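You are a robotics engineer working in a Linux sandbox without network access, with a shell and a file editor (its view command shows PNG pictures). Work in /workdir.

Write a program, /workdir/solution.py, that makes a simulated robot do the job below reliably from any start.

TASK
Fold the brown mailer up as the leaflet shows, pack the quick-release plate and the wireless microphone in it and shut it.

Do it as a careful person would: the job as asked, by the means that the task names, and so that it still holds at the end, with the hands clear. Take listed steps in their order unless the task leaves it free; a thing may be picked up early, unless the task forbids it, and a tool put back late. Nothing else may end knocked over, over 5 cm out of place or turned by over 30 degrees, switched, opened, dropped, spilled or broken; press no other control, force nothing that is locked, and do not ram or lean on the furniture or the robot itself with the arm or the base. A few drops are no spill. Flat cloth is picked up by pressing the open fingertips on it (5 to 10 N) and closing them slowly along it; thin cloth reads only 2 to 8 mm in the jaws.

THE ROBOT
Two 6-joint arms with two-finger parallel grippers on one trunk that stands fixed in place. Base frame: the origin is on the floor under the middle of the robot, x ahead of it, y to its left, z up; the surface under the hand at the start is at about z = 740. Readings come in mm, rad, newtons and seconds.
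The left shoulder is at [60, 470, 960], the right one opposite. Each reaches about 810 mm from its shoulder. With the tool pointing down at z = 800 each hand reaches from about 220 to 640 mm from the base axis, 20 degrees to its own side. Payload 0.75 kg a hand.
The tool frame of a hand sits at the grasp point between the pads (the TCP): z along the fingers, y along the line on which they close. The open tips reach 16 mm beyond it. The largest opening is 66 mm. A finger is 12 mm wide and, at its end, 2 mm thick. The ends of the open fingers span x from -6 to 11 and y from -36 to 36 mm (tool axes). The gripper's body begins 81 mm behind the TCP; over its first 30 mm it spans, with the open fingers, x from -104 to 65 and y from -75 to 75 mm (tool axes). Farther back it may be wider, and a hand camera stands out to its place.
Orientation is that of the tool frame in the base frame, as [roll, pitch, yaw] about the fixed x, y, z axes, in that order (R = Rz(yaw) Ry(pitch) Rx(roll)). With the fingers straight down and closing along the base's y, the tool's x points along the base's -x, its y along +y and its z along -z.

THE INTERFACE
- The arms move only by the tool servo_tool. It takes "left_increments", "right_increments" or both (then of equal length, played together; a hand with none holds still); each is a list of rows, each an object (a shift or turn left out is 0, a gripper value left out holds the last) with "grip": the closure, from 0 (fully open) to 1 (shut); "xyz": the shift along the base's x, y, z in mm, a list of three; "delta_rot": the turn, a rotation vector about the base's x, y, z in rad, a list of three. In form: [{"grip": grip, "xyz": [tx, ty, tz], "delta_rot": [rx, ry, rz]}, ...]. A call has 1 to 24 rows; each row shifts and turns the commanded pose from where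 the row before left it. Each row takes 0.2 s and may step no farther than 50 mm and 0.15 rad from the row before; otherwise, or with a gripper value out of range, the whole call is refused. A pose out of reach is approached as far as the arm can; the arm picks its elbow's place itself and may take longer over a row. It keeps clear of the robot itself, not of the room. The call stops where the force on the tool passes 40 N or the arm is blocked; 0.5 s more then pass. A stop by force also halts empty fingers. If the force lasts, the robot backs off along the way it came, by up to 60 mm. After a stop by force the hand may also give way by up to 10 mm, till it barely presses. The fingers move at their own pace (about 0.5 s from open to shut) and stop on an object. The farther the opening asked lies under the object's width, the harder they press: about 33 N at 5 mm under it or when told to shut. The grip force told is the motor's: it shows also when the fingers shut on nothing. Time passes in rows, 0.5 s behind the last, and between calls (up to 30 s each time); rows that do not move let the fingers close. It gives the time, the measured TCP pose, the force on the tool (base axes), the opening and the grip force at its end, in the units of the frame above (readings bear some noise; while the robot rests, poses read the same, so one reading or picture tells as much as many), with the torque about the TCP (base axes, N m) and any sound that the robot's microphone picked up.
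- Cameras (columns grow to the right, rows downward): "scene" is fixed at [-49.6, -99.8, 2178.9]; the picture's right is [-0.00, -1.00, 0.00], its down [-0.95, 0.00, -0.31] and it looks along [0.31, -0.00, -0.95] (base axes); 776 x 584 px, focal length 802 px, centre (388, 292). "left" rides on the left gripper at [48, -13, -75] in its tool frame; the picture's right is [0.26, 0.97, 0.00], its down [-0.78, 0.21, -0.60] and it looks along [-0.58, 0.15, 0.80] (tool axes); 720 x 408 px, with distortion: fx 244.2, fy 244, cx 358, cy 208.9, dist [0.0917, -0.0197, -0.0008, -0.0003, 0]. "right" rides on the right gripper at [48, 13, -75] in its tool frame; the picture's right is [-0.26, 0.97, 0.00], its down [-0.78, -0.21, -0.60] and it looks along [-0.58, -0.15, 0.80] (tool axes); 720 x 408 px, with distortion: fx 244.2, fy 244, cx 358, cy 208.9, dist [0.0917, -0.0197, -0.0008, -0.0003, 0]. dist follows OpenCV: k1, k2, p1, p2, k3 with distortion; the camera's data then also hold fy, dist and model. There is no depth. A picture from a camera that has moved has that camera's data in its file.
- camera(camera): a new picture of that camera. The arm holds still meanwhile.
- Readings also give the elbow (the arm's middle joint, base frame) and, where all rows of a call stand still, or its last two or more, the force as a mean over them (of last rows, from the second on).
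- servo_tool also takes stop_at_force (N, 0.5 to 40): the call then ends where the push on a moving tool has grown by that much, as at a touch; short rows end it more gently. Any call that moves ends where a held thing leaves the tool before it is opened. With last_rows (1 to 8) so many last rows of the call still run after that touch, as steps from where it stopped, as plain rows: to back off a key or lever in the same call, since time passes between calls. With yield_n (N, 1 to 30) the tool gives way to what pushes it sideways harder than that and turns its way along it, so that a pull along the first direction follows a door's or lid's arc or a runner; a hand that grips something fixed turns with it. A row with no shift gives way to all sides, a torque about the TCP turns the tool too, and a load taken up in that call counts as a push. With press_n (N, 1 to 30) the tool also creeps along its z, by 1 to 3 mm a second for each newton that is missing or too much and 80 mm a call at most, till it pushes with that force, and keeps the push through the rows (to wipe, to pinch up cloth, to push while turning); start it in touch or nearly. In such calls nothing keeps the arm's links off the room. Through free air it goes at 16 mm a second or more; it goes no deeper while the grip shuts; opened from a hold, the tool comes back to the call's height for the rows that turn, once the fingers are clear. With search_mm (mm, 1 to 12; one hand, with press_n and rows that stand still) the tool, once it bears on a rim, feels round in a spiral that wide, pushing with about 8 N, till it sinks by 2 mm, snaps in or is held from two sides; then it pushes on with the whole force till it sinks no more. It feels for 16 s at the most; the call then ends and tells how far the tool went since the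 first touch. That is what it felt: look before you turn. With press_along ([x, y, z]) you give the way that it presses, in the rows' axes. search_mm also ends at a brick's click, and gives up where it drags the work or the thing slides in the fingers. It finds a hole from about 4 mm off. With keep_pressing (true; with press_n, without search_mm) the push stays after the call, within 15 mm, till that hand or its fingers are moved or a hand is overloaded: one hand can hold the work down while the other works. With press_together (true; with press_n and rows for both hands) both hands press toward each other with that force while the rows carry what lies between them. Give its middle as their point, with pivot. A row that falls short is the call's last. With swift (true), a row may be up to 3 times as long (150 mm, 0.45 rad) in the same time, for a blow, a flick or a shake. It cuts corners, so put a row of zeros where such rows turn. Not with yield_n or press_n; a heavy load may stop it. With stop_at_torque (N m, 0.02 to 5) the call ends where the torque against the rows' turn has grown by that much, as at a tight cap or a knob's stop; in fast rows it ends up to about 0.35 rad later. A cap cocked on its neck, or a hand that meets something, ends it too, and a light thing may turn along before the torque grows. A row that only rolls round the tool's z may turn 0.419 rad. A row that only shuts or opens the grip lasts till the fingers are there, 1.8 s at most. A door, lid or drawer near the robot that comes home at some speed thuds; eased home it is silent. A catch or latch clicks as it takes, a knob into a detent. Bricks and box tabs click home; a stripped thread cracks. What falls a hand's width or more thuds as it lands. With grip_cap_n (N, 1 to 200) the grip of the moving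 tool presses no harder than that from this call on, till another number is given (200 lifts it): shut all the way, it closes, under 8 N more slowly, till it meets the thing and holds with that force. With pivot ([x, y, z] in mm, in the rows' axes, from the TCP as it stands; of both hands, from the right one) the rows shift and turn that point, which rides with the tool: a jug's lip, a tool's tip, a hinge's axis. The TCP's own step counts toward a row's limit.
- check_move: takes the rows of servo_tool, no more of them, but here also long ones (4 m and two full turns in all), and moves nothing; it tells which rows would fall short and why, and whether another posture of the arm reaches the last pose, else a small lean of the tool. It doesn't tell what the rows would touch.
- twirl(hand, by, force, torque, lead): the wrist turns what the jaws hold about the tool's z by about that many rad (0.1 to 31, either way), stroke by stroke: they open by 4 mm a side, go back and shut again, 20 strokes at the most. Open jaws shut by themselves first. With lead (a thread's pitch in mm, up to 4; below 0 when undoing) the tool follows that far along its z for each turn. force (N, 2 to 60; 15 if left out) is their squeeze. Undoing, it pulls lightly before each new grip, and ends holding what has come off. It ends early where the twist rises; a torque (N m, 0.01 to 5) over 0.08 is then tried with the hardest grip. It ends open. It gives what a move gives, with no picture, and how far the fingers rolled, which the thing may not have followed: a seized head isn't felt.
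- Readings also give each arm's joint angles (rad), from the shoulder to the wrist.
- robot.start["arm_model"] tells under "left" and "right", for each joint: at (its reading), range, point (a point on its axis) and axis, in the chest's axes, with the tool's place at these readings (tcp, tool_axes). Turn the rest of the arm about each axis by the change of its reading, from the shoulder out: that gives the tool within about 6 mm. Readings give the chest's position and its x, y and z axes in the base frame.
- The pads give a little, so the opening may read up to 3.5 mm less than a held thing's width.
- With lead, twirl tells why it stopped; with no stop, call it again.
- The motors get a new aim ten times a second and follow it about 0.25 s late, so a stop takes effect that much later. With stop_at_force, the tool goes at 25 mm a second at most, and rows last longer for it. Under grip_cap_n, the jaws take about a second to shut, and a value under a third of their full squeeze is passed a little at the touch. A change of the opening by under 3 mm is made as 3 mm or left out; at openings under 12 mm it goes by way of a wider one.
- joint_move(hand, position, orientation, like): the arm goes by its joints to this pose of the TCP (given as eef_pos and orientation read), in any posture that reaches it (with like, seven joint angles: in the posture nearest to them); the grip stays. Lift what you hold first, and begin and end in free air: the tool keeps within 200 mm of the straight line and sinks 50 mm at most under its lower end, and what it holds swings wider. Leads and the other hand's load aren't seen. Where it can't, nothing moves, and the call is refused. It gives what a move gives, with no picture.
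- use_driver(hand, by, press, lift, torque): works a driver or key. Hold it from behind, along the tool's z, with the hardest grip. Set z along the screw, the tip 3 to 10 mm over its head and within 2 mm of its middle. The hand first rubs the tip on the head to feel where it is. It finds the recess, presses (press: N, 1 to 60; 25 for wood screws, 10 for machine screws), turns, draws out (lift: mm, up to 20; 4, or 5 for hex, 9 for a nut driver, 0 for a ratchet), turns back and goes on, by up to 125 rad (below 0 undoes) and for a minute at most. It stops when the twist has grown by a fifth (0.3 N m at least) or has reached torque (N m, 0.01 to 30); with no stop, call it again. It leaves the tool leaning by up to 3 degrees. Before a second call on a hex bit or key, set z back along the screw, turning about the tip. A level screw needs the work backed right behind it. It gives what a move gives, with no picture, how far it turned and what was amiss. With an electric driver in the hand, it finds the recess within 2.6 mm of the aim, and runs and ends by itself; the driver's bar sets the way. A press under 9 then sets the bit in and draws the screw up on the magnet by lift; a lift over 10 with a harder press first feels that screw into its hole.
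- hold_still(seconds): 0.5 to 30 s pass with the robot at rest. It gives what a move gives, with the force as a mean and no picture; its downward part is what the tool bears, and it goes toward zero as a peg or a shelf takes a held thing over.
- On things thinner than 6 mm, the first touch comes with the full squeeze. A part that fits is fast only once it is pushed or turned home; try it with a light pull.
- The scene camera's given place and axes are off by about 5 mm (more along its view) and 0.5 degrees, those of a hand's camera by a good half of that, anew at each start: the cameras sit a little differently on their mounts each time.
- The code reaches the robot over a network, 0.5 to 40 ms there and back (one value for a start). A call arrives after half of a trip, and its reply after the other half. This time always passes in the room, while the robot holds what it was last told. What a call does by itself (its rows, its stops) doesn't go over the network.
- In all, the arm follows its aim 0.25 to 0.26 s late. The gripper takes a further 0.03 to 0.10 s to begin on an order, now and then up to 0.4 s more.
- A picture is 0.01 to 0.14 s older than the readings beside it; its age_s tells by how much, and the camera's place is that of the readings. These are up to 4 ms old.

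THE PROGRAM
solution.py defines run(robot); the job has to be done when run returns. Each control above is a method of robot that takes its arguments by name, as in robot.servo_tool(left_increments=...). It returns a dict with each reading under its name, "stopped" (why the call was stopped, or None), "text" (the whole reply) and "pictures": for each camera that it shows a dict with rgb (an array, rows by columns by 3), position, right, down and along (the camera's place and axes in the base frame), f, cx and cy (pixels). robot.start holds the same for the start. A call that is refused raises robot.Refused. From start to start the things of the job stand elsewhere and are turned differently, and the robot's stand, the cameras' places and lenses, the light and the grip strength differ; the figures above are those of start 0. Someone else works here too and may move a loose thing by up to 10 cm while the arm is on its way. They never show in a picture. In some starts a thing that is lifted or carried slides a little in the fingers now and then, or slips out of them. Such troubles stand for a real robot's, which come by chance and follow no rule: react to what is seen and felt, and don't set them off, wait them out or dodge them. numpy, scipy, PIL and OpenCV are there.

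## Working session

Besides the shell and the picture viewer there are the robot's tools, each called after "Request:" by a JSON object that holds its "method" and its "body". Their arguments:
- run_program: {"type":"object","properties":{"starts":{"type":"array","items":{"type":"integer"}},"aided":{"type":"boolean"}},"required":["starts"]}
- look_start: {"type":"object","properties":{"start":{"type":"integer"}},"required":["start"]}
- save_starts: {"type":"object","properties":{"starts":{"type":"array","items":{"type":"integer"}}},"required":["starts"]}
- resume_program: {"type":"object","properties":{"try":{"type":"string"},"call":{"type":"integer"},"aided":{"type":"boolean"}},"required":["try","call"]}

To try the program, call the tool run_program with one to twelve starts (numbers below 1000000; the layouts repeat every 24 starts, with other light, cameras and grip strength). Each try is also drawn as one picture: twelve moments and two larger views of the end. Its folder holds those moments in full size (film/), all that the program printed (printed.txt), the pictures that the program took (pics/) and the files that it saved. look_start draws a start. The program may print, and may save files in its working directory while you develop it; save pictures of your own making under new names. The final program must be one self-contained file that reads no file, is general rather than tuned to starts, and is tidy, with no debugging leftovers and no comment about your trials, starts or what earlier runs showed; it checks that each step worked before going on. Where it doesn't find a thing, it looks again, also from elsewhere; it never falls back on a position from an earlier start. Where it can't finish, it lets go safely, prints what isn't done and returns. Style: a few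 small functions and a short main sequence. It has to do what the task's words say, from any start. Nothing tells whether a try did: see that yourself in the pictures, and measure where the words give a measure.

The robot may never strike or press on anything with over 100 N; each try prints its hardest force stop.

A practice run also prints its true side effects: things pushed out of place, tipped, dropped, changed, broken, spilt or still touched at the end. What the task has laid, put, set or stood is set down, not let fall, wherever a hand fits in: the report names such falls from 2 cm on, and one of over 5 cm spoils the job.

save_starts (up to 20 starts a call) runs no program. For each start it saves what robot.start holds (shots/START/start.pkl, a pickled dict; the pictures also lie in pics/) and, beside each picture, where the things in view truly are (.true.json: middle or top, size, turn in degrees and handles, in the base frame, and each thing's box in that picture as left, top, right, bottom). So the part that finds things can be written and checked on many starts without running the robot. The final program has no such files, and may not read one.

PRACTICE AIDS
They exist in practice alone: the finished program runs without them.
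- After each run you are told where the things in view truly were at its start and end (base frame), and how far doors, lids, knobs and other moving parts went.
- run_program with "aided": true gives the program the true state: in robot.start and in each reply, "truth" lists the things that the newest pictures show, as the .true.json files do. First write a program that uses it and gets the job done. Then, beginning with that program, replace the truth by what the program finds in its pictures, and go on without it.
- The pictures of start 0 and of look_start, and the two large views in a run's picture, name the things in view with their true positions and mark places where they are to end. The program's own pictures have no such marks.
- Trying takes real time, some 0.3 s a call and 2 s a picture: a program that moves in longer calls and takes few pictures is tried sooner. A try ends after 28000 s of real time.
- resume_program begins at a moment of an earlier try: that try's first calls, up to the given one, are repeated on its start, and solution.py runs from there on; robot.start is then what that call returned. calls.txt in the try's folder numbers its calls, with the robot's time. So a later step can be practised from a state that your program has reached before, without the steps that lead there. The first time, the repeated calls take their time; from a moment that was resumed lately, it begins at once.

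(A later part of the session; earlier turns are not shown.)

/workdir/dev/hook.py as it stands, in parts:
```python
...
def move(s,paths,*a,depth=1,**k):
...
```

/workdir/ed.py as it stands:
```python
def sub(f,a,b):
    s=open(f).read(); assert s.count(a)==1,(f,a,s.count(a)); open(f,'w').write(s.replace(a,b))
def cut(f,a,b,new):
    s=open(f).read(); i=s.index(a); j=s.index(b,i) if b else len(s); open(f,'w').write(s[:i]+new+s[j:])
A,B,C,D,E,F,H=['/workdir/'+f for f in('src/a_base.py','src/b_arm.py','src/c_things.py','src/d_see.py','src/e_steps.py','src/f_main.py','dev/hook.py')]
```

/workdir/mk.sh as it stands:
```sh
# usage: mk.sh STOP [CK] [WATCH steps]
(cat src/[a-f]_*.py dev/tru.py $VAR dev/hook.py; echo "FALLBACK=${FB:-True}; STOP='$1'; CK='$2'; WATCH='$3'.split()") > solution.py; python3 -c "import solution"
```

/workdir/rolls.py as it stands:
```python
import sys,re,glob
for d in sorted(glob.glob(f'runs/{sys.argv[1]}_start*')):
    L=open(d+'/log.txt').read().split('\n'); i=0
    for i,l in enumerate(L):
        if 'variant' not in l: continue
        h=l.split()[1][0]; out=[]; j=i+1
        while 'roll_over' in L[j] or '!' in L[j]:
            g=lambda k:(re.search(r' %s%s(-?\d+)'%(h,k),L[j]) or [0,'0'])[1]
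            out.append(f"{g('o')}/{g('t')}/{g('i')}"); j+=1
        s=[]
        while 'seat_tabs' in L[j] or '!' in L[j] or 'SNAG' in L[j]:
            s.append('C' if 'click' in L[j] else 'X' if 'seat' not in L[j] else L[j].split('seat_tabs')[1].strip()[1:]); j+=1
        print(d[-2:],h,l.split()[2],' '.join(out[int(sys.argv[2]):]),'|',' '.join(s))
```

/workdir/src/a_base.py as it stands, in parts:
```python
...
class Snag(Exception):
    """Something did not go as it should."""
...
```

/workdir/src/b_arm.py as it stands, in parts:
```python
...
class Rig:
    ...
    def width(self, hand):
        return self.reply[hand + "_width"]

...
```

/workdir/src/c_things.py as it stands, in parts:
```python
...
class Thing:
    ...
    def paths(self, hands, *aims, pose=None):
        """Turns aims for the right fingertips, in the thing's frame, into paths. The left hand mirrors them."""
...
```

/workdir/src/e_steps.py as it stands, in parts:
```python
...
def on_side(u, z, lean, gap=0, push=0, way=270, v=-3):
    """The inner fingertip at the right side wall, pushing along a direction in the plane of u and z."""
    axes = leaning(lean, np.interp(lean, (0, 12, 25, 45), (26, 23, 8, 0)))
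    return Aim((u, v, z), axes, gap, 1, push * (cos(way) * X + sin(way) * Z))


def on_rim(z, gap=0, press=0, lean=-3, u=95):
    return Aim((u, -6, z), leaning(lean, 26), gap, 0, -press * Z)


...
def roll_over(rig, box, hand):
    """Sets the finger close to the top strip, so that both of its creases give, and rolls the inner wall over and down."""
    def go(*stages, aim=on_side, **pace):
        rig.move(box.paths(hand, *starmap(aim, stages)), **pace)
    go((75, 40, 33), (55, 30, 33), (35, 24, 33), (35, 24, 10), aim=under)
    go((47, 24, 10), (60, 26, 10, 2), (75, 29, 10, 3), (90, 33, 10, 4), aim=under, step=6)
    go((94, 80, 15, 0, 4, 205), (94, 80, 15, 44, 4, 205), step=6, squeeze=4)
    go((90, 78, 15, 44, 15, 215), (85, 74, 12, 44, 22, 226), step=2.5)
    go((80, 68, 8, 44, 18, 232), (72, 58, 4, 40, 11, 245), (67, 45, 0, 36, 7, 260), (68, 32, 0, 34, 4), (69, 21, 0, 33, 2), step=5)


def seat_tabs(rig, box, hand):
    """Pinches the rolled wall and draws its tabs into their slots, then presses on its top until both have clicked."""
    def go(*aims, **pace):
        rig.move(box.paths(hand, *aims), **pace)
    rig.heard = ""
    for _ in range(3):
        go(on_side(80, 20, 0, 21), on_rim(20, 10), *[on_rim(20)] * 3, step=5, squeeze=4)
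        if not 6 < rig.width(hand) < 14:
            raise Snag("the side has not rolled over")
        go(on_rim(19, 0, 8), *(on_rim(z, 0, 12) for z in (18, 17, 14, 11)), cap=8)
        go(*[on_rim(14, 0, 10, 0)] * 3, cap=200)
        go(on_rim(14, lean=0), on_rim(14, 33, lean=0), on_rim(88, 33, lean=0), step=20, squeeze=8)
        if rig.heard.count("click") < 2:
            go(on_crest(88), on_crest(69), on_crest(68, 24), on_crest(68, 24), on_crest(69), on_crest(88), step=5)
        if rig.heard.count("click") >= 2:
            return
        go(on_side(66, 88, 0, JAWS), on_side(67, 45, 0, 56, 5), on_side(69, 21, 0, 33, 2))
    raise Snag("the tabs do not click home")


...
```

```bash
cd /workdir && cat > /tmp/e1.py <<'EOF'
from ed import *
sub(E,'''    go((75, 40, 33), (55, 30, 33), (35, 24, 33), (35, 24, 10), aim=under)
    go((47, 24, 10), (60, 26, 10, 2), (75, 29, 10, 3), (90, 33, 10, 4), aim=under, step=6)
    go((94, 80, 15, 0, 4, 205), (94, 80, 15, 44, 4, 205), step=6, squeeze=4)
    go((90, 78, 15, 44, 15, 215), (85, 74, 12, 44, 22, 226), step=2.5)
''','''    go((75, 40, 33), (55, 30, 33), (35, 24, 33), (35, 24, 9), aim=under)
    go((47, 24, 9), (60, 26, 9, 2), (75, 29, 9, 3), (90, 33, 9, 4), aim=under, step=6)
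    go((94, 79, 15, 0, 4, 205), (94, 79, 15, 44, 4, 205), step=6, squeeze=4)
    go((90, 77, 15, 44, 15, 215), (85, 73, 12, 44, 22, 226), step=2.5)
''')
sub(E,'''def seat_tabs(rig, box, hand):
    """Pinches the rolled wall and draws its tabs into their slots, then presses on its top until both have clicked."""
''','''def close_side(rig, box, hand):
    """Pinches the rolled wall shut, in several bites if its tabs drag on the floor."""
    for z in (20, 15, 15, 15):
        rig.move(box.paths(hand, on_side(80, z, 0, 21), on_rim(z, 10), *[on_rim(z)] * 3), step=5, squeeze=4)
        if 6 < rig.width(hand) < 14:
            return
    raise Snag("the side has not rolled over")


def seat_tabs(rig, box, hand):
    """Draws the tabs of the rolled wall into their slots, then presses on its top until both have clicked."""
''')
cut(E,'        go(on_side(80, 20, 0, 21)','        go(on_rim(19, 0, 8)','        close_side(rig, box, hand)\n')
EOF
PYTHONPATH=. python3 /tmp/e1.py; FB=False sh mk.sh "" "" "close_side seat_tabs" && python3 smoke.py 0 1 | tail -2
```

```text
END call 546 t 404
calls 404
```

Request:
{"method": "run_program", "body": {"starts": [93,90,91,94,95,58,68,100,101,113,103,112], "aided": true}}

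```text
start 93: the program ran to its end; ended at 940 s after 559 calls; force stops 0; side effects: none; picture: runs/075_start93/film.png
truly, at the start (base frame, mm): brown mailer middle [321.0, -18.0, 741.0], turned -61.0 degrees; quick-release plate middle [570.0, 232.0, 748.0], turned 66.0 degrees; brown mailer inside top [324.0, -16.0, 743.0], turned -61.0 degrees; wireless microphone middle [286.0, -317.0, 749.0], turned -12.0 degrees; brown mailer right inner wall middle [416.0, -193.0, 741.0], turned to 0.0 degrees (shut 90.0, open 0.0); brown mailer right wall top middle [400.0, -162.0, 741.0], turned to 0.0 degrees (shut 90.0, open 0.0); brown mailer right outer wall middle [383.0, -132.0, 741.0], turned to 0.0 degrees (shut 90.0, open 0.0); brown mailer right front ear middle [299.0, -169.0, 741.0], turned to -0.0 degrees (shut 90.0, open 0.0); brown mailer right back ear middle [460.0, -81.0, 741.0], turned to 0.0 degrees (shut 90.0, open 0.0); brown mailer front wall middle [239.0, -62.0, 741.0], turned to 0.0 degrees (shut 90.0, open 0.0); brown mailer back wall middle [403.0, 27.0, 741.0], turned to -0.0 degrees (shut 90.0, open 0.0); brown mailer right lid wing middle [536.0, -26.0, 741.0], turned to 0.0 degrees (shut 90.0, open 0.0); leaflet middle [678.0, -387.0, 873.0], turned -104.0 degrees; brown mailer lid middle [483.0, 71.0, 741.0], turned to -0.0 degrees (shut 90.0, open 0.0); brown mailer left front ear middle [182.0, 46.0, 741.0], turned to -0.0 degrees (shut 90.0, open 0.0); brown mailer left outer wall middle [258.0, 96.0, 741.0], turned to 0.0 degrees (shut 90.0, open 0.0)
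truly, at the end (base frame, mm): brown mailer left wall top middle [367.0, 101.0, 805.0], turned to 80.3 degrees (shut 90.0, open 0.0); brown mailer left outer wall middle [367.0, 104.0, 773.0], turned to 89.6 degrees (shut 90.0, open 0.0); brown mailer right wall top middle [361.0, -90.0, 805.0], turned to 81.7 degrees (shut 90.0, open 0.0); brown mailer left inner wall middle [366.0, 97.0, 775.0], turned to 98.9 degrees (shut 90.0, open 0.0); brown mailer left lid wing middle [367.0, 93.0, 779.0], turned to 89.1 degrees (shut 90.0, open 0.0); brown mailer right outer wall middle [361.0, -93.0, 773.0], turned to 89.6 degrees (shut 90.0, open 0.0); brown mailer right inner wall middle [361.0, -86.0, 774.0], turned to 97.6 degrees (shut 90.0, open 0.0); brown mailer right lid wing middle [362.0, -82.0, 779.0], turned to 89.1 degrees (shut 90.0, open 0.0); leaflet middle [678.0, -387.0, 873.0], turned -104.0 degrees; brown mailer lid middle [365.0, 6.0, 802.0], turned to 91.5 degrees (shut 90.0, open 0.0); brown mailer front wall middle [302.0, 7.0, 773.0], turned to 89.2 degrees (shut 90.0, open 0.0); brown mailer tuck flap middle [305.0, 7.0, 772.0], turned to 88.1 degrees (shut 90.0, open 0.0); brown mailer back wall middle [425.0, 4.0, 773.0], turned to 90.7 degrees (shut 90.0, open 0.0)
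truly, parts that move: brown mailer right inner wall turns from 90 (shut) to 0 (open) degrees: 0 at the start, 0 to 110.6 on the way, 97.6 at the end; brown mailer right wall top turns from 90 (shut) to 0 (open) degrees: 0 at the start, 0 to 98.1 on the way, 81.7 at the end; brown mailer right outer wall turns from 90 (shut) to 0 (open) degrees: 0 at the start, 0 to 92.5 on the way, 89.6 at the end; brown mailer right front ear turns from 90 (shut) to 0 (open) degrees: -0 at the start, -16.2 to 168.9 on the way, 89.5 at the end; brown mailer right back ear turns from 90 (shut) to 0 (open) degrees: 0 at the start, -16.8 to 162.9 on the way, 89.5 at the end; brown mailer front wall turns from 90 (shut) to 0 (open) degrees: 0 at the start, 0 to 139.4 on the way, 89.2 at the end; brown mailer back wall turns from 90 (shut) to 0 (open) degrees: -0 at the start, -0.3 to 138.7 on the way, 90.7 at the end; brown mailer right lid wing turns from 90 (shut) to 0 (open) degrees: 0 at the start, 0 to 101.3 on the way, 89.1 at the end

start 90: the program ran to its end; ended at 967 s after 563 calls; force stops 0; side effects: none; picture: runs/075_start90/film.png
truly, at the start (base frame, mm): brown mailer middle [362.0, -87.0, 741.0], turned -71.0 degrees; quick-release plate middle [555.0, 177.0, 748.0], turned -87.0 degrees; brown mailer inside top [366.0, -86.0, 743.0], turned -71.0 degrees; wireless microphone middle [568.0, -228.0, 749.0], turned 86.0 degrees; brown mailer right inner wall middle [426.0, -276.0, 741.0], turned to 0.0 degrees (shut 90.0, open 0.0); brown mailer right wall top middle [415.0, -243.0, 741.0], turned to 0.0 degrees (shut 90.0, open 0.0); brown mailer right outer wall middle [403.0, -210.0, 741.0], turned to 0.0 degrees (shut 90.0, open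 0.0); brown mailer right front ear middle [314.0, -232.0, 741.0], turned to -0.0 degrees (shut 90.0, open 0.0); brown mailer right back ear middle [488.0, -174.0, 741.0], turned to 0.0 degrees (shut 90.0, open 0.0); brown mailer left wall top middle [309.0, 69.0, 741.0], turned to 0.0 degrees (shut 90.0, open 0.0); brown mailer left inner wall middle [299.0, 102.0, 741.0], turned to 0.0 degrees (shut 90.0, open 0.0); brown mailer left outer wall middle [321.0, 36.0, 741.0], turned to 0.0 degrees (shut 90.0, open 0.0); brown mailer left front ear middle [236.0, 0.0, 741.0], turned to -0.0 degrees (shut 90.0, open 0.0); brown mailer left back ear middle [410.0, 58.0, 741.0], turned to 0.0 degrees (shut 90.0, open 0.0); brown mailer right lid wing middle [573.0, -132.0, 741.0], turned to 0.0 degrees (shut 90.0, open 0.0); brown mailer front wall middle [274.0, -117.0, 741.0], turned to 0.0 degrees (shut 90.0, open 0.0)
truly, at the end (base frame, mm): brown mailer left wall top middle [357.0, 96.0, 805.0], turned to 80.0 degrees (shut 90.0, open 0.0); brown mailer right wall top middle [352.0, -95.0, 805.0], turned to 79.7 degrees (shut 90.0, open 0.0); brown mailer left outer wall middle [357.0, 99.0, 773.0], turned to 89.6 degrees (shut 90.0, open 0.0); brown mailer right outer wall middle [352.0, -98.0, 773.0], turned to 89.6 degrees (shut 90.0, open 0.0); brown mailer left inner wall middle [357.0, 92.0, 775.0], turned to 99.2 degrees (shut 90.0, open 0.0); brown mailer right inner wall middle [352.0, -91.0, 775.0], turned to 99.5 degrees (shut 90.0, open 0.0); brown mailer left lid wing middle [357.0, 88.0, 779.0], turned to 89.1 degrees (shut 90.0, open 0.0); brown mailer right lid wing middle [353.0, -87.0, 779.0], turned to 89.1 degrees (shut 90.0, open 0.0); brown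 mailer lid middle [355.0, 1.0, 802.0], turned to 91.0 degrees (shut 90.0, open 0.0); brown mailer front wall middle [293.0, 2.0, 773.0], turned to 89.2 degrees (shut 90.0, open 0.0); brown mailer tuck flap middle [296.0, 2.0, 772.0], turned to 88.6 degrees (shut 90.0, open 0.0); brown mailer back wall middle [416.0, -1.0, 773.0], turned to 91.2 degrees (shut 90.0, open 0.0)
truly, parts that move: brown mailer right inner wall turns from 90 (shut) to 0 (open) degrees: 0 at the start, 0 to 105.2 on the way, 99.5 at the end; brown mailer right wall top turns from 90 (shut) to 0 (open) degrees: 0 at the start, 0 to 94.5 on the way, 79.7 at the end; brown mailer right outer wall turns from 90 (shut) to 0 (open) degrees: 0 at the start, 0 to 91.7 on the way, 89.6 at the end; brown mailer right front ear turns from 90 (shut) to 0 (open) degrees: -0 at the start, -16.5 to 171.9 on the way, 89.5 at the end; brown mailer right back ear turns from 90 (shut) to 0 (open) degrees: 0 at the start, -17.1 to 163.1 on the way, 89.5 at the end; brown mailer left wall top turns from 90 (shut) to 0 (open) degrees: 0 at the start, 0 to 98.2 on the way, 80 at the end; brown mailer left inner wall turns from 90 (shut) to 0 (open) degrees: 0 at the start, -0.1 to 108.3 on the way, 99.2 at the end; brown mailer left outer wall turns from 90 (shut) to 0 (open) degrees: 0 at the start, -0.4 to 90.4 on the way, 89.6 at the end

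start 91: the program ran to its end; ended at 965 s after 577 calls; force stops 0; side effects: none; picture: runs/075_start91/film.png
truly, at the start (base frame, mm): brown mailer middle [411.0, -49.0, 741.0], turned 138.0 degrees; quick-release plate middle [476.0, 329.0, 748.0], turned 112.0 degrees; brown mailer inside top [409.0, -52.0, 743.0], turned 138.0 degrees; wireless microphone middle [406.0, -409.0, 749.0], turned 137.0 degrees; brown mailer right front ear middle [383.0, 101.0, 741.0], turned to -0.0 degrees (shut 90.0, open 0.0); brown mailer right wall top middle [290.0, 62.0, 741.0], turned to 0.0 degrees (shut 90.0, open 0.0); brown mailer right inner wall middle [264.0, 85.0, 741.0], turned to 0.0 degrees (shut 90.0, open 0.0); brown mailer left lid wing middle [368.0, -261.0, 741.0], turned to 0.0 degrees (shut 90.0, open 0.0); brown mailer right outer wall middle [315.0, 38.0, 741.0], turned to 0.0 degrees (shut 90.0, open 0.0); brown mailer left back ear middle [440.0, -199.0, 741.0], turned to 0.0 degrees (shut 90.0, open 0.0); brown mailer lid middle [287.0, -186.0, 741.0], turned to -0.0 degrees (shut 90.0, open 0.0); brown mailer back wall middle [349.0, -118.0, 741.0], turned to -0.0 degrees (shut 90.0, open 0.0); brown mailer right back ear middle [259.0, -34.0, 741.0], turned to 0.0 degrees (shut 90.0, open 0.0); brown mailer front wall middle [474.0, 19.0, 741.0], turned to 0.0 degrees (shut 90.0, open 0.0); brown mailer tuck flap middle [228.0, -250.0, 741.0], turned to -0.0 degrees (shut 90.0, open 0.0); brown mailer left outer wall middle [507.0, -137.0, 741.0], turned to 0.0 degrees (shut 90.0, open 0.0)
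truly, at the end (base frame, mm): brown mailer middle [398.0, 7.0, 741.0], turned -97.0 degrees; quick-release plate middle [400.0, 432.0, 748.0], turned 147.0 degrees; brown mailer inside top [402.0, 7.0, 743.0], turned -97.0 degrees; wireless microphone middle [409.0, -428.0, 749.0], turned -146.0 degrees; brown mailer left inner wall middle [423.0, 202.0, 754.0], turned to 23.0 degrees (shut 90.0, open 0.0); brown mailer right inner wall middle [380.0, -140.0, 788.0], turned to 62.8 degrees (shut 90.0, open 0.0); brown mailer right wall top middle [378.0, -153.0, 758.0], turned to 44.2 degrees (shut 90.0, open 0.0); brown mailer left wall top middle [419.0, 171.0, 742.0], turned to 0.4 degrees (shut 90.0, open 0.0); brown mailer left front ear middle [366.0, 109.0, 779.0], turned to 86.1 degrees (shut 90.0, open 0.0); brown mailer left outer wall middle [415.0, 136.0, 742.0], turned to 0.2 degrees (shut 90.0, open 0.0); brown mailer right outer wall middle [382.0, -121.0, 748.0], turned to 12.4 degrees (shut 90.0, open 0.0); brown mailer right front ear middle [342.0, -83.0, 779.0], turned to 86.7 degrees (shut 90.0, open 0.0); brown mailer right lid wing middle [498.0, -117.0, 854.0], turned to 0.2 degrees (shut 90.0, open 0.0); brown mailer right back ear middle [436.0, -98.0, 780.0], turned to 80.2 degrees (shut 90.0, open 0.0); brown mailer left back ear middle [460.0, 98.0, 780.0], turned to 84.1 degrees (shut 90.0, open 0.0); brown mailer left lid wing middle [526.0, 102.0, 853.0], turned to -1.1 degrees (shut 90.0, open 0.0)
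truly, parts that move: brown mailer right front ear turns from 90 (shut) to 0 (open) degrees: -0 at the start, -16.3 to 171 on the way, 86.7 at the end; brown mailer right wall top turns from 90 (shut) to 0 (open) degrees: 0 at the start, 0 to 83 on the way, 44.2 at the end; brown mailer right inner wall turns from 90 (shut) to 0 (open) degrees: 0 at the start, 0 to 112.7 on the way, 62.8 at the end; brown mailer left lid wing turns from 90 (shut) to 0 (open) degrees: 0 at the start, -1.3 to 0.6 on the way, -1.1 at the end; brown mailer right outer wall turns from 90 (shut) to 0 (open) degrees: 0 at the start, -1.2 to 95.7 on the way, 12.4 at the end; brown mailer left back ear turns from 90 (shut) to 0 (open) degrees: 0 at the start, -16.9 to 166 on the way, 84.1 at the end; brown mailer lid turns from 90 (shut) to 0 (open) degrees: -0 at the start, -0.8 to 0.2 on the way, -0.2 at the end; brown mailer back wall turns from 90 (shut) to 0 (open) degrees: -0 at the start, -0.3 to 138.2 on the way, 64.8 at the end
Backing off: the side has not rolled over
Backing off: the side has not rolled over
Backing off: the side has not rolled over
FAIL lockR the side does not lock

start 94: the program ran to its end; ended at 926 s after 581 calls; force stops 1, the hardest at 40 N; side effects: none; picture: runs/075_start94/film.png
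truly, at the start (base frame, mm): brown mailer middle [367.0, -24.0, 741.0], turned -161.0 degrees; quick-release plate middle [423.0, 269.0, 748.0], turned -108.0 degrees; brown mailer inside top [368.0, -28.0, 743.0], turned -161.0 degrees; wireless microphone middle [400.0, -438.0, 749.0], turned -165.0 degrees; brown mailer front wall middle [336.0, 63.0, 741.0], turned to 0.0 degrees (shut 90.0, open 0.0); brown mailer left front ear middle [452.0, 102.0, 741.0], turned to -0.0 degrees (shut 90.0, open 0.0); brown mailer right front ear middle [221.0, 22.0, 741.0], turned to -0.0 degrees (shut 90.0, open 0.0); brown mailer right back ear middle [281.0, -151.0, 741.0], turned to 0.0 degrees (shut 90.0, open 0.0); brown mailer left outer wall middle [489.0, 18.0, 741.0], turned to 0.0 degrees (shut 90.0, open 0.0); brown mailer back wall middle [397.0, -112.0, 741.0], turned to -0.0 degrees (shut 90.0, open 0.0); brown mailer right lid wing middle [323.0, -236.0, 741.0], turned to 0.0 degrees (shut 90.0, open 0.0); brown mailer right outer wall middle [244.0, -67.0, 741.0], turned to 0.0 degrees (shut 90.0, open 0.0); brown mailer left wall top middle [522.0, 30.0, 741.0], turned to 0.0 degrees (shut 90.0, open 0.0); brown mailer lid middle [427.0, -199.0, 741.0], turned to -0.0 degrees (shut 90.0, open 0.0); brown mailer right wall top middle [211.0, -78.0, 741.0], turned to 0.0 degrees (shut 90.0, open 0.0); brown mailer right inner wall middle [178.0, -90.0, 741.0], turned to 0.0 degrees (shut 90.0, open 0.0)
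truly, at the end (base frame, mm): brown mailer middle [425.0, 55.0, 741.0], turned -90.0 degrees; quick-release plate middle [397.0, 428.0, 748.0], turned 148.0 degrees; brown mailer inside top [429.0, 55.0, 743.0], turned -90.0 degrees; wireless microphone middle [394.0, -430.0, 749.0], turned -146.0 degrees; brown mailer left inner wall middle [424.0, 252.0, 753.0], turned to 21.8 degrees (shut 90.0, open 0.0); brown mailer left wall top middle [424.0, 219.0, 742.0], turned to 0.1 degrees (shut 90.0, open 0.0); brown mailer left front ear middle [391.0, 150.0, 772.0], turned to 87.5 degrees (shut 90.0, open 0.0); brown mailer left outer wall middle [424.0, 185.0, 742.0], turned to 0.0 degrees (shut 90.0, open 0.0); brown mailer left lid wing middle [490.0, 166.0, 865.0], turned to -1.5 degrees (shut 90.0, open 0.0); brown mailer left back ear middle [460.0, 153.0, 772.0], turned to 83.5 degrees (shut 90.0, open 0.0); brown mailer front wall middle [364.0, 54.0, 773.0], turned to 89.7 degrees (shut 90.0, open 0.0); brown mailer right wall top middle [426.0, -41.0, 805.0], turned to 80.9 degrees (shut 90.0, open 0.0); brown mailer lid middle [490.0, 55.0, 864.0], turned to -0.4 degrees (shut 90.0, open 0.0); brown mailer right lid wing middle [491.0, -55.0, 865.0], turned to 0.2 degrees (shut 90.0, open 0.0); brown mailer right outer wall middle [426.0, -44.0, 773.0], turned to 89.6 degrees (shut 90.0, open 0.0); brown mailer tuck flap middle [493.0, 55.0, 952.0], turned to -0.0 degrees (shut 90.0, open 0.0)
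truly, parts that move: brown mailer front wall turns from 90 (shut) to 0 (open) degrees: 0 at the start, -0.1 to 139.8 on the way, 89.7 at the end; brown mailer left front ear turns from 90 (shut) to 0 (open) degrees: -0 at the start, -16.2 to 172 on the way, 87.5 at the end; brown mailer right front ear turns from 90 (shut) to 0 (open) degrees: -0 at the start, -15.9 to 171 on the way, 89.6 at the end; brown mailer right back ear turns from 90 (shut) to 0 (open) degrees: 0 at the start, -17.1 to 163.8 on the way, 89.5 at the end; brown mailer left outer wall turns from 90 (shut) to 0 (open) degrees: 0 at the start, -0.1 to 0.8 on the way, 0 at the end; brown mailer back wall turns from 90 (shut) to 0 (open) degrees: -0 at the start, -0.4 to 139 on the way, 88.6 at the end; brown mailer right lid wing turns from 90 (shut) to 0 (open) degrees: 0 at the start, 0 to 0.3 on the way, 0.2 at the end; brown mailer right outer wall turns from 90 (shut) to 0 (open) degrees: 0 at the start, 0 to 94.2 on the way, 89.6 at the end
Backing off: the item is not in the fingers
Backing off: the tabs do not click home
Backing off: stopped in row 10 (right hand): the force on the tool passed its limit at 40 N (the readings are from after the stop); the commanded pose is now the measured one
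FAIL lockR the mailer is not to be seen

start 95: the program ran to its end; ended at 980 s after 602 calls; force stops 0; side effects: none; picture: runs/075_start95/film.png
truly, at the start (base frame, mm): brown mailer middle [345.0, -53.0, 741.0], turned -77.0 degrees; quick-release plate middle [568.0, 166.0, 748.0], turned 88.0 degrees; brown mailer inside top [349.0, -52.0, 743.0], turned -77.0 degrees; wireless microphone middle [495.0, -396.0, 749.0], turned 46.0 degrees; brown mailer right inner wall middle [390.0, -247.0, 741.0], turned to 0.0 degrees (shut 90.0, open 0.0); brown mailer right wall top middle [382.0, -213.0, 741.0], turned to 0.0 degrees (shut 90.0, open 0.0); brown mailer right outer wall middle [374.0, -180.0, 741.0], turned to 0.0 degrees (shut 90.0, open 0.0); brown mailer right front ear middle [283.0, -193.0, 741.0], turned to -0.0 degrees (shut 90.0, open 0.0); brown mailer right back ear middle [462.0, -151.0, 741.0], turned to 0.0 degrees (shut 90.0, open 0.0); brown mailer front wall middle [254.0, -74.0, 741.0], turned to 0.0 degrees (shut 90.0, open 0.0); brown mailer right lid wing middle [550.0, -118.0, 741.0], turned to 0.0 degrees (shut 90.0, open 0.0); brown mailer back wall middle [435.0, -32.0, 741.0], turned to -0.0 degrees (shut 90.0, open 0.0); brown mailer lid middle [524.0, -11.0, 741.0], turned to -0.0 degrees (shut 90.0, open 0.0); folded teal t-shirt middle [329.0, 1009.0, 771.0], turned -89.0 degrees; leaflet middle [739.0, -340.0, 873.0], turned -81.0 degrees; folded teal t-shirt middle [320.0, 1012.0, 750.0], turned -91.0 degrees
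truly, at the end (base frame, mm): brown mailer middle [363.0, -9.0, 741.0], turned -90.0 degrees; brown mailer right wall top middle [364.0, -104.0, 805.0], turned to 80.4 degrees (shut 90.0, open 0.0); brown mailer right outer wall middle [364.0, -107.0, 773.0], turned to 89.6 degrees (shut 90.0, open 0.0); brown mailer right inner wall middle [364.0, -100.0, 775.0], turned to 98.9 degrees (shut 90.0, open 0.0); brown mailer left wall top middle [362.0, 87.0, 805.0], turned to 80.3 degrees (shut 90.0, open 0.0); brown mailer left outer wall middle [362.0, 90.0, 773.0], turned to 89.6 degrees (shut 90.0, open 0.0); brown mailer left inner wall middle [362.0, 83.0, 775.0], turned to 99.0 degrees (shut 90.0, open 0.0); brown mailer left lid wing middle [363.0, 79.0, 779.0], turned to 89.1 degrees (shut 90.0, open 0.0); brown mailer lid middle [363.0, -9.0, 802.0], turned to 91.2 degrees (shut 90.0, open 0.0); brown mailer front wall middle [301.0, -9.0, 773.0], turned to 89.2 degrees (shut 90.0, open 0.0); brown mailer back wall middle [424.0, -8.0, 773.0], turned to 91.0 degrees (shut 90.0, open 0.0); leaflet middle [739.0, -340.0, 873.0], turned -81.0 degrees
truly, parts that move: brown mailer right inner wall turns from 90 (shut) to 0 (open) degrees: 0 at the start, 0 to 108.1 on the way, 98.9 at the end; brown mailer right wall top turns from 90 (shut) to 0 (open) degrees: 0 at the start, 0 to 88.9 on the way, 80.4 at the end; brown mailer right outer wall turns from 90 (shut) to 0 (open) degrees: 0 at the start, 0 to 93.7 on the way, 89.6 at the end; brown mailer right front ear turns from 90 (shut) to 0 (open) degrees: -0 at the start, -16.1 to 172 on the way, 89.5 at the end; brown mailer right back ear turns from 90 (shut) to 0 (open) degrees: 0 at the start, -17.4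 to 162.1 on the way, 89.5 at the end; brown mailer front wall turns from 90 (shut) to 0 (open) degrees: 0 at the start, -0.2 to 140 on the way, 89.2 at the end; brown mailer right lid wing turns from 90 (shut) to 0 (open) degrees: 0 at the start, 0 to 106.7 on the way, 89.1 at the end; brown mailer back wall turns from 90 (shut) to 0 (open) degrees: -0 at the start, -0.3 to 138.8 on the way, 91 at the end
Backing off: the microphone is not where it was

start 58: the program ran to its end; ended at 999 s after 603 calls; force stops 0; side effects: none; picture: runs/075_start58/film.png
truly, at the start (base frame, mm): brown mailer middle [388.0, 63.0, 741.0], turned 155.0 degrees; quick-release plate middle [549.0, 282.0, 748.0], turned -150.0 degrees; brown mailer inside top [386.0, 59.0, 743.0], turned 155.0 degrees; wireless microphone middle [430.0, -253.0, 749.0], turned -131.0 degrees; brown mailer lid middle [310.0, -104.0, 741.0], turned to -0.0 degrees (shut 90.0, open 0.0); brown mailer tuck flap middle [272.0, -183.0, 741.0], turned to -0.0 degrees (shut 90.0, open 0.0); brown mailer left lid wing middle [409.0, -152.0, 741.0], turned to 0.0 degrees (shut 90.0, open 0.0); brown mailer right front ear middle [316.0, 198.0, 741.0], turned to -0.0 degrees (shut 90.0, open 0.0); brown mailer right outer wall middle [270.0, 118.0, 741.0], turned to 0.0 degrees (shut 90.0, open 0.0); brown mailer back wall middle [348.0, -21.0, 741.0], turned to -0.0 degrees (shut 90.0, open 0.0); brown mailer right wall top middle [239.0, 133.0, 741.0], turned to 0.0 degrees (shut 90.0, open 0.0); brown mailer front wall middle [427.0, 147.0, 741.0], turned to 0.0 degrees (shut 90.0, open 0.0); brown mailer right lid wing middle [209.0, -58.0, 741.0], turned to 0.0 degrees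 (shut 90.0, open 0.0); brown mailer right inner wall middle [208.0, 148.0, 741.0], turned to 0.0 degrees (shut 90.0, open 0.0); brown mailer left back ear middle [460.0, -72.0, 741.0], turned to 0.0 degrees (shut 90.0, open 0.0); brown mailer left outer wall middle [506.0, 8.0, 741.0], turned to 0.0 degrees (shut 90.0, open 0.0)
truly, at the end (base frame, mm): brown mailer right wall top middle [355.0, -103.0, 805.0], turned to 80.9 degrees (shut 90.0, open 0.0); brown mailer right outer wall middle [355.0, -106.0, 773.0], turned to 89.6 degrees (shut 90.0, open 0.0); brown mailer right inner wall middle [355.0, -99.0, 775.0], turned to 98.3 degrees (shut 90.0, open 0.0); brown mailer left wall top middle [357.0, 88.0, 805.0], turned to 79.8 degrees (shut 90.0, open 0.0); brown mailer left outer wall middle [357.0, 91.0, 773.0], turned to 89.6 degrees (shut 90.0, open 0.0); brown mailer left inner wall middle [357.0, 84.0, 775.0], turned to 99.5 degrees (shut 90.0, open 0.0); brown mailer left lid wing middle [357.0, 80.0, 779.0], turned to 89.1 degrees (shut 90.0, open 0.0); brown mailer lid middle [356.0, -8.0, 802.0], turned to 91.5 degrees (shut 90.0, open 0.0); brown mailer front wall middle [294.0, -7.0, 773.0], turned to 89.3 degrees (shut 90.0, open 0.0); leaflet middle [695.0, -419.0, 873.0], turned -89.0 degrees; brown mailer back wall middle [417.0, -8.0, 773.0], turned to 90.7 degrees (shut 90.0, open 0.0)
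truly, parts that move: brown mailer lid turns from 90 (shut) to 0 (open) degrees: -0 at the start, -2.7 to 91.5 on the way, 91.5 at the end; brown mailer tuck flap turns from 90 (shut) to 0 (open) degrees: -0 at the start, -0 to 117.3 on the way, 88.1 at the end; brown mailer left lid wing turns from 90 (shut) to 0 (open) degrees: 0 at the start, -0.1 to 105.3 on the way, 89.1 at the end; brown mailer right front ear turns from 90 (shut) to 0 (open) degrees: -0 at the start, -17.1 to 170.3 on the way, 89.5 at the end; brown mailer right outer wall turns from 90 (shut) to 0 (open) degrees: 0 at the start, -0.1 to 93.3 on the way, 89.6 at the end; brown mailer back wall turns from 90 (shut) to 0 (open) degrees: -0 at the start, -0.3 to 139.1 on the way, 90.7 at the end; brown mailer right wall top turns from 90 (shut) to 0 (open) degrees: 0 at the start, 0 to 97.1 on the way, 80.9 at the end; brown mailer front wall turns from 90 (shut) to 0 (open) degrees: 0 at the start, -0.9 to 139.3 on the way, 89.3 at the end

start 68: the program ran to its end; ended at 1032 s after 604 calls; force stops 0; side effects: none; picture: runs/075_start68/film.png
truly, at the start (base frame, mm): brown mailer middle [373.0, -49.0, 741.0], turned 161.0 degrees; quick-release plate middle [310.0, 246.0, 748.0], turned -78.0 degrees; brown mailer inside top [371.0, -53.0, 743.0], turned 161.0 degrees; wireless microphone middle [484.0, -358.0, 749.0], turned 75.0 degrees; brown mailer right front ear middle [287.0, 77.0, 741.0], turned to -0.0 degrees (shut 90.0, open 0.0); brown mailer front wall middle [403.0, 38.0, 741.0], turned to 0.0 degrees (shut 90.0, open 0.0); brown mailer lid middle [313.0, -224.0, 741.0], turned to -0.0 degrees (shut 90.0, open 0.0); brown mailer back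 wall middle [342.0, -137.0, 741.0], turned to -0.0 degrees (shut 90.0, open 0.0); brown mailer left lid wing middle [417.0, -261.0, 741.0], turned to 0.0 degrees (shut 90.0, open 0.0); brown mailer left back ear middle [459.0, -176.0, 741.0], turned to 0.0 degrees (shut 90.0, open 0.0); brown mailer right outer wall middle [250.0, -7.0, 741.0], turned to 0.0 degrees (shut 90.0, open 0.0); brown mailer right wall top middle [217.0, 4.0, 741.0], turned to 0.0 degrees (shut 90.0, open 0.0); brown mailer tuck flap middle [284.0, -307.0, 741.0], turned to -0.0 degrees (shut 90.0, open 0.0); brown mailer right inner wall middle [184.0, 15.0, 741.0], turned to 0.0 degrees (shut 90.0, open 0.0); brown mailer right lid wing middle [208.0, -189.0, 741.0], turned to 0.0 degrees (shut 90.0, open 0.0); brown mailer left outer wall middle [496.0, -91.0, 741.0], turned to 0.0 degrees (shut 90.0, open 0.0)
truly, at the end (base frame, mm): brown mailer right wall top middle [366.0, -98.0, 805.0], turned to 80.3 degrees (shut 90.0, open 0.0); brown mailer left wall top middle [356.0, 92.0, 805.0], turned to 81.3 degrees (shut 90.0, open 0.0); brown mailer right outer wall middle [366.0, -101.0, 773.0], turned to 89.6 degrees (shut 90.0, open 0.0); brown mailer left outer wall middle [356.0, 95.0, 773.0], turned to 89.6 degrees (shut 90.0, open 0.0); brown mailer right inner wall middle [366.0, -94.0, 775.0], turned to 99.0 degrees (shut 90.0, open 0.0); brown mailer left inner wall middle [356.0, 88.0, 775.0], turned to 98.0 degrees (shut 90.0, open 0.0); brown mailer left lid wing middle [357.0, 84.0, 779.0], turned to 89.0 degrees (shut 90.0, open 0.0); brown mailer lid middle [362.0, -3.0, 802.0], turned to 91.5 degrees (shut 90.0, open 0.0); brown mailer front wall middle [299.0,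 -6.0, 773.0], turned to 89.3 degrees (shut 90.0, open 0.0); brown mailer tuck flap middle [302.0, -6.0, 772.0], turned to 88.1 degrees (shut 90.0, open 0.0); leaflet middle [707.0, -413.0, 873.0], turned -88.0 degrees; brown mailer back wall middle [422.0, 0.0, 773.0], turned to 90.7 degrees (shut 90.0, open 0.0)
truly, parts that move: brown mailer right front ear turns from 90 (shut) to 0 (open) degrees: -0 at the start, -15.7 to 172 on the way, 89.5 at the end; brown mailer front wall turns from 90 (shut) to 0 (open) degrees: 0 at the start, 0 to 140.9 on the way, 89.3 at the end; brown mailer lid turns from 90 (shut) to 0 (open) degrees: -0 at the start, -1.6 to 91.5 on the way, 91.5 at the end; brown mailer back wall turns from 90 (shut) to 0 (open) degrees: -0 at the start, -0.2 to 138.9 on the way, 90.7 at the end; brown mailer left lid wing turns from 90 (shut) to 0 (open) degrees: 0 at the start, 0 to 103.4 on the way, 89 at the end; brown mailer left back ear turns from 90 (shut) to 0 (open) degrees: 0 at the start, -17.2 to 162.8 on the way, 89.6 at the end; brown mailer right outer wall turns from 90 (shut) to 0 (open) degrees: 0 at the start, -0.2 to 95.2 on the way, 89.6 at the end; brown mailer right wall top turns from 90 (shut) to 0 (open) degrees: 0 at the start, 0 to 82.8 on the way, 80.3 at the end

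start 100: the program ran to its end; ended at 981 s after 609 calls; force stops 0; side effects: none; picture: runs/075_start100/film.png
truly, at the start (base frame, mm): brown mailer middle [281.0, -4.0, 741.0], turned -73.0 degrees; quick-release plate middle [632.0, 256.0, 748.0], turned 3.0 degrees; brown mailer inside top [285.0, -3.0, 743.0], turned -73.0 degrees; wireless microphone middle [381.0, -326.0, 749.0], turned -113.0 degrees; brown mailer right wall top middle [329.0, -162.0, 741.0], turned to 0.0 degrees (shut 90.0, open 0.0); brown mailer right outer wall middle [319.0, -129.0, 741.0], turned to 0.0 degrees (shut 90.0, open 0.0); brown mailer right inner wall middle [338.0, -195.0, 741.0], turned to 0.0 degrees (shut 90.0, open 0.0); brown mailer right front ear middle [229.0, -148.0, 741.0], turned to -0.0 degrees (shut 90.0, open 0.0); brown mailer right back ear middle [404.0, -95.0, 741.0], turned to 0.0 degrees (shut 90.0, open 0.0); brown mailer front wall middle [193.0, -31.0, 741.0], turned to 0.0 degrees (shut 90.0, open 0.0); brown mailer back wall middle [371.0, 23.0, 741.0], turned to -0.0 degrees (shut 90.0, open 0.0); brown mailer right lid wing middle [491.0, -57.0, 741.0], turned to 0.0 degrees (shut 90.0, open 0.0); folded teal t-shirt middle [328.0, 1009.0, 771.0], turned -89.0 degrees; brown mailer lid middle [458.0, 49.0, 741.0], turned to -0.0 degrees (shut 90.0, open 0.0); folded teal t-shirt middle [320.0, 1013.0, 750.0], turned -91.0 degrees; brown mailer left outer wall middle [244.0, 120.0, 741.0], turned to 0.0 degrees (shut 90.0, open 0.0)
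truly, at the end (base frame, mm): brown mailer middle [360.0, -7.0, 741.0], turned -90.0 degrees; brown mailer right wall top middle [360.0, -102.0, 805.0], turned to 82.3 degrees (shut 90.0, open 0.0); brown mailer right outer wall middle [360.0, -106.0, 773.0], turned to 89.6 degrees (shut 90.0, open 0.0); brown mailer right inner wall middle [360.0, -98.0, 774.0], turned to 97.0 degrees (shut 90.0, open 0.0); brown mailer left wall top middle [359.0, 88.0, 805.0], turned to 80.4 degrees (shut 90.0, open 0.0); brown mailer right lid wing middle [361.0, -94.0, 779.0], turned to 89.1 degrees (shut 90.0, open 0.0); brown mailer left outer wall middle [359.0, 91.0, 773.0], turned to 89.6 degrees (shut 90.0, open 0.0); brown mailer left inner wall middle [359.0, 84.0, 775.0], turned to 98.9 degrees (shut 90.0, open 0.0); brown mailer left lid wing middle [360.0, 80.0, 779.0], turned to 89.1 degrees (shut 90.0, open 0.0); brown mailer lid middle [360.0, -7.0, 802.0], turned to 91.5 degrees (shut 90.0, open 0.0); brown mailer front wall middle [298.0, -7.0, 773.0], turned to 89.3 degrees (shut 90.0, open 0.0); brown mailer back wall middle [421.0, -7.0, 773.0], turned to 90.7 degrees (shut 90.0, open 0.0); leaflet middle [731.0, -396.0, 873.0], turned -92.0 degrees
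truly, parts that move: brown mailer right wall top turns from 90 (shut) to 0 (open) degrees: 0 at the start, -0.2 to 98.1 on the way, 82.3 at the end; brown mailer right outer wall turns from 90 (shut) to 0 (open) degrees: 0 at the start, 0 to 93.3 on the way, 89.6 at the end; brown mailer right inner wall turns from 90 (shut) to 0 (open) degrees: 0 at the start, 0 to 109.9 on the way, 97 at the end; brown mailer right front ear turns from 90 (shut) to 0 (open) degrees: -0 at the start, -16.2 to 169.8 on the way, 89.5 at the end; brown mailer right back ear turns from 90 (shut) to 0 (open) degrees: 0 at the start, -16.7 to 165.6 on the way, 89.5 at the end; brown mailer front wall turns from 90 (shut) to 0 (open) degrees: 0 at the start, -0.4 to 140.1 on the way, 89.3 at the end; brown mailer back wall turns from 90 (shut) to 0 (open) degrees: -0 at the start, -0.4 to 138.7 on the way, 90.7 at the end; brown mailer right lid wing turns from 90 (shut) to 0 (open) degrees: 0 at the start, 0 to 102.9 on the way, 89.1 at the end
Backing off: the quick-release plate is not where it was

start 101: the program ran to its end; ended at 1002 s after 618 calls; force stops 0; side effects: none; picture: runs/075_start101/film.png
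truly, at the start (base frame, mm): brown mailer middle [357.0, 32.0, 741.0], turned -96.0 degrees; quick-release plate middle [603.0, 224.0, 748.0], turned 65.0 degrees; brown mailer inside top [361.0, 32.0, 743.0], turned -96.0 degrees; wireless microphone middle [421.0, -226.0, 749.0], turned 139.0 degrees; brown mailer right outer wall middle [343.0, -97.0, 741.0], turned to 0.0 degrees (shut 90.0, open 0.0); brown mailer right wall top middle [340.0, -132.0, 741.0], turned to 0.0 degrees (shut 90.0, open 0.0); brown mailer right inner wall middle [336.0, -166.0, 741.0], turned to 0.0 degrees (shut 90.0, open 0.0); brown mailer right front ear middle [253.0, -80.0, 741.0], turned to -0.0 degrees (shut 90.0, open 0.0); brown mailer right back ear middle [435.0, -99.0, 741.0], turned to 0.0 degrees (shut 90.0, open 0.0); brown mailer front wall middle [265.0, 42.0, 741.0], turned to 0.0 degrees (shut 90.0, open 0.0); brown mailer left wall top middle [374.0, 196.0, 741.0], turned to 0.0 degrees (shut 90.0, open 0.0); brown mailer left inner wall middle [378.0, 230.0, 741.0], turned to 0.0 degrees (shut 90.0, open 0.0); brown mailer back wall middle [450.0, 22.0, 741.0], turned to -0.0 degrees (shut 90.0, open 0.0); brown mailer left outer wall middle [371.0, 161.0, 741.0], turned to 0.0 degrees (shut 90.0, open 0.0); brown mailer left front ear middle [279.0, 163.0, 741.0], turned to -0.0 degrees (shut 90.0, open 0.0); brown mailer right lid wing middle [530.0, -97.0, 741.0], turned to 0.0 degrees (shut 90.0, open 0.0)
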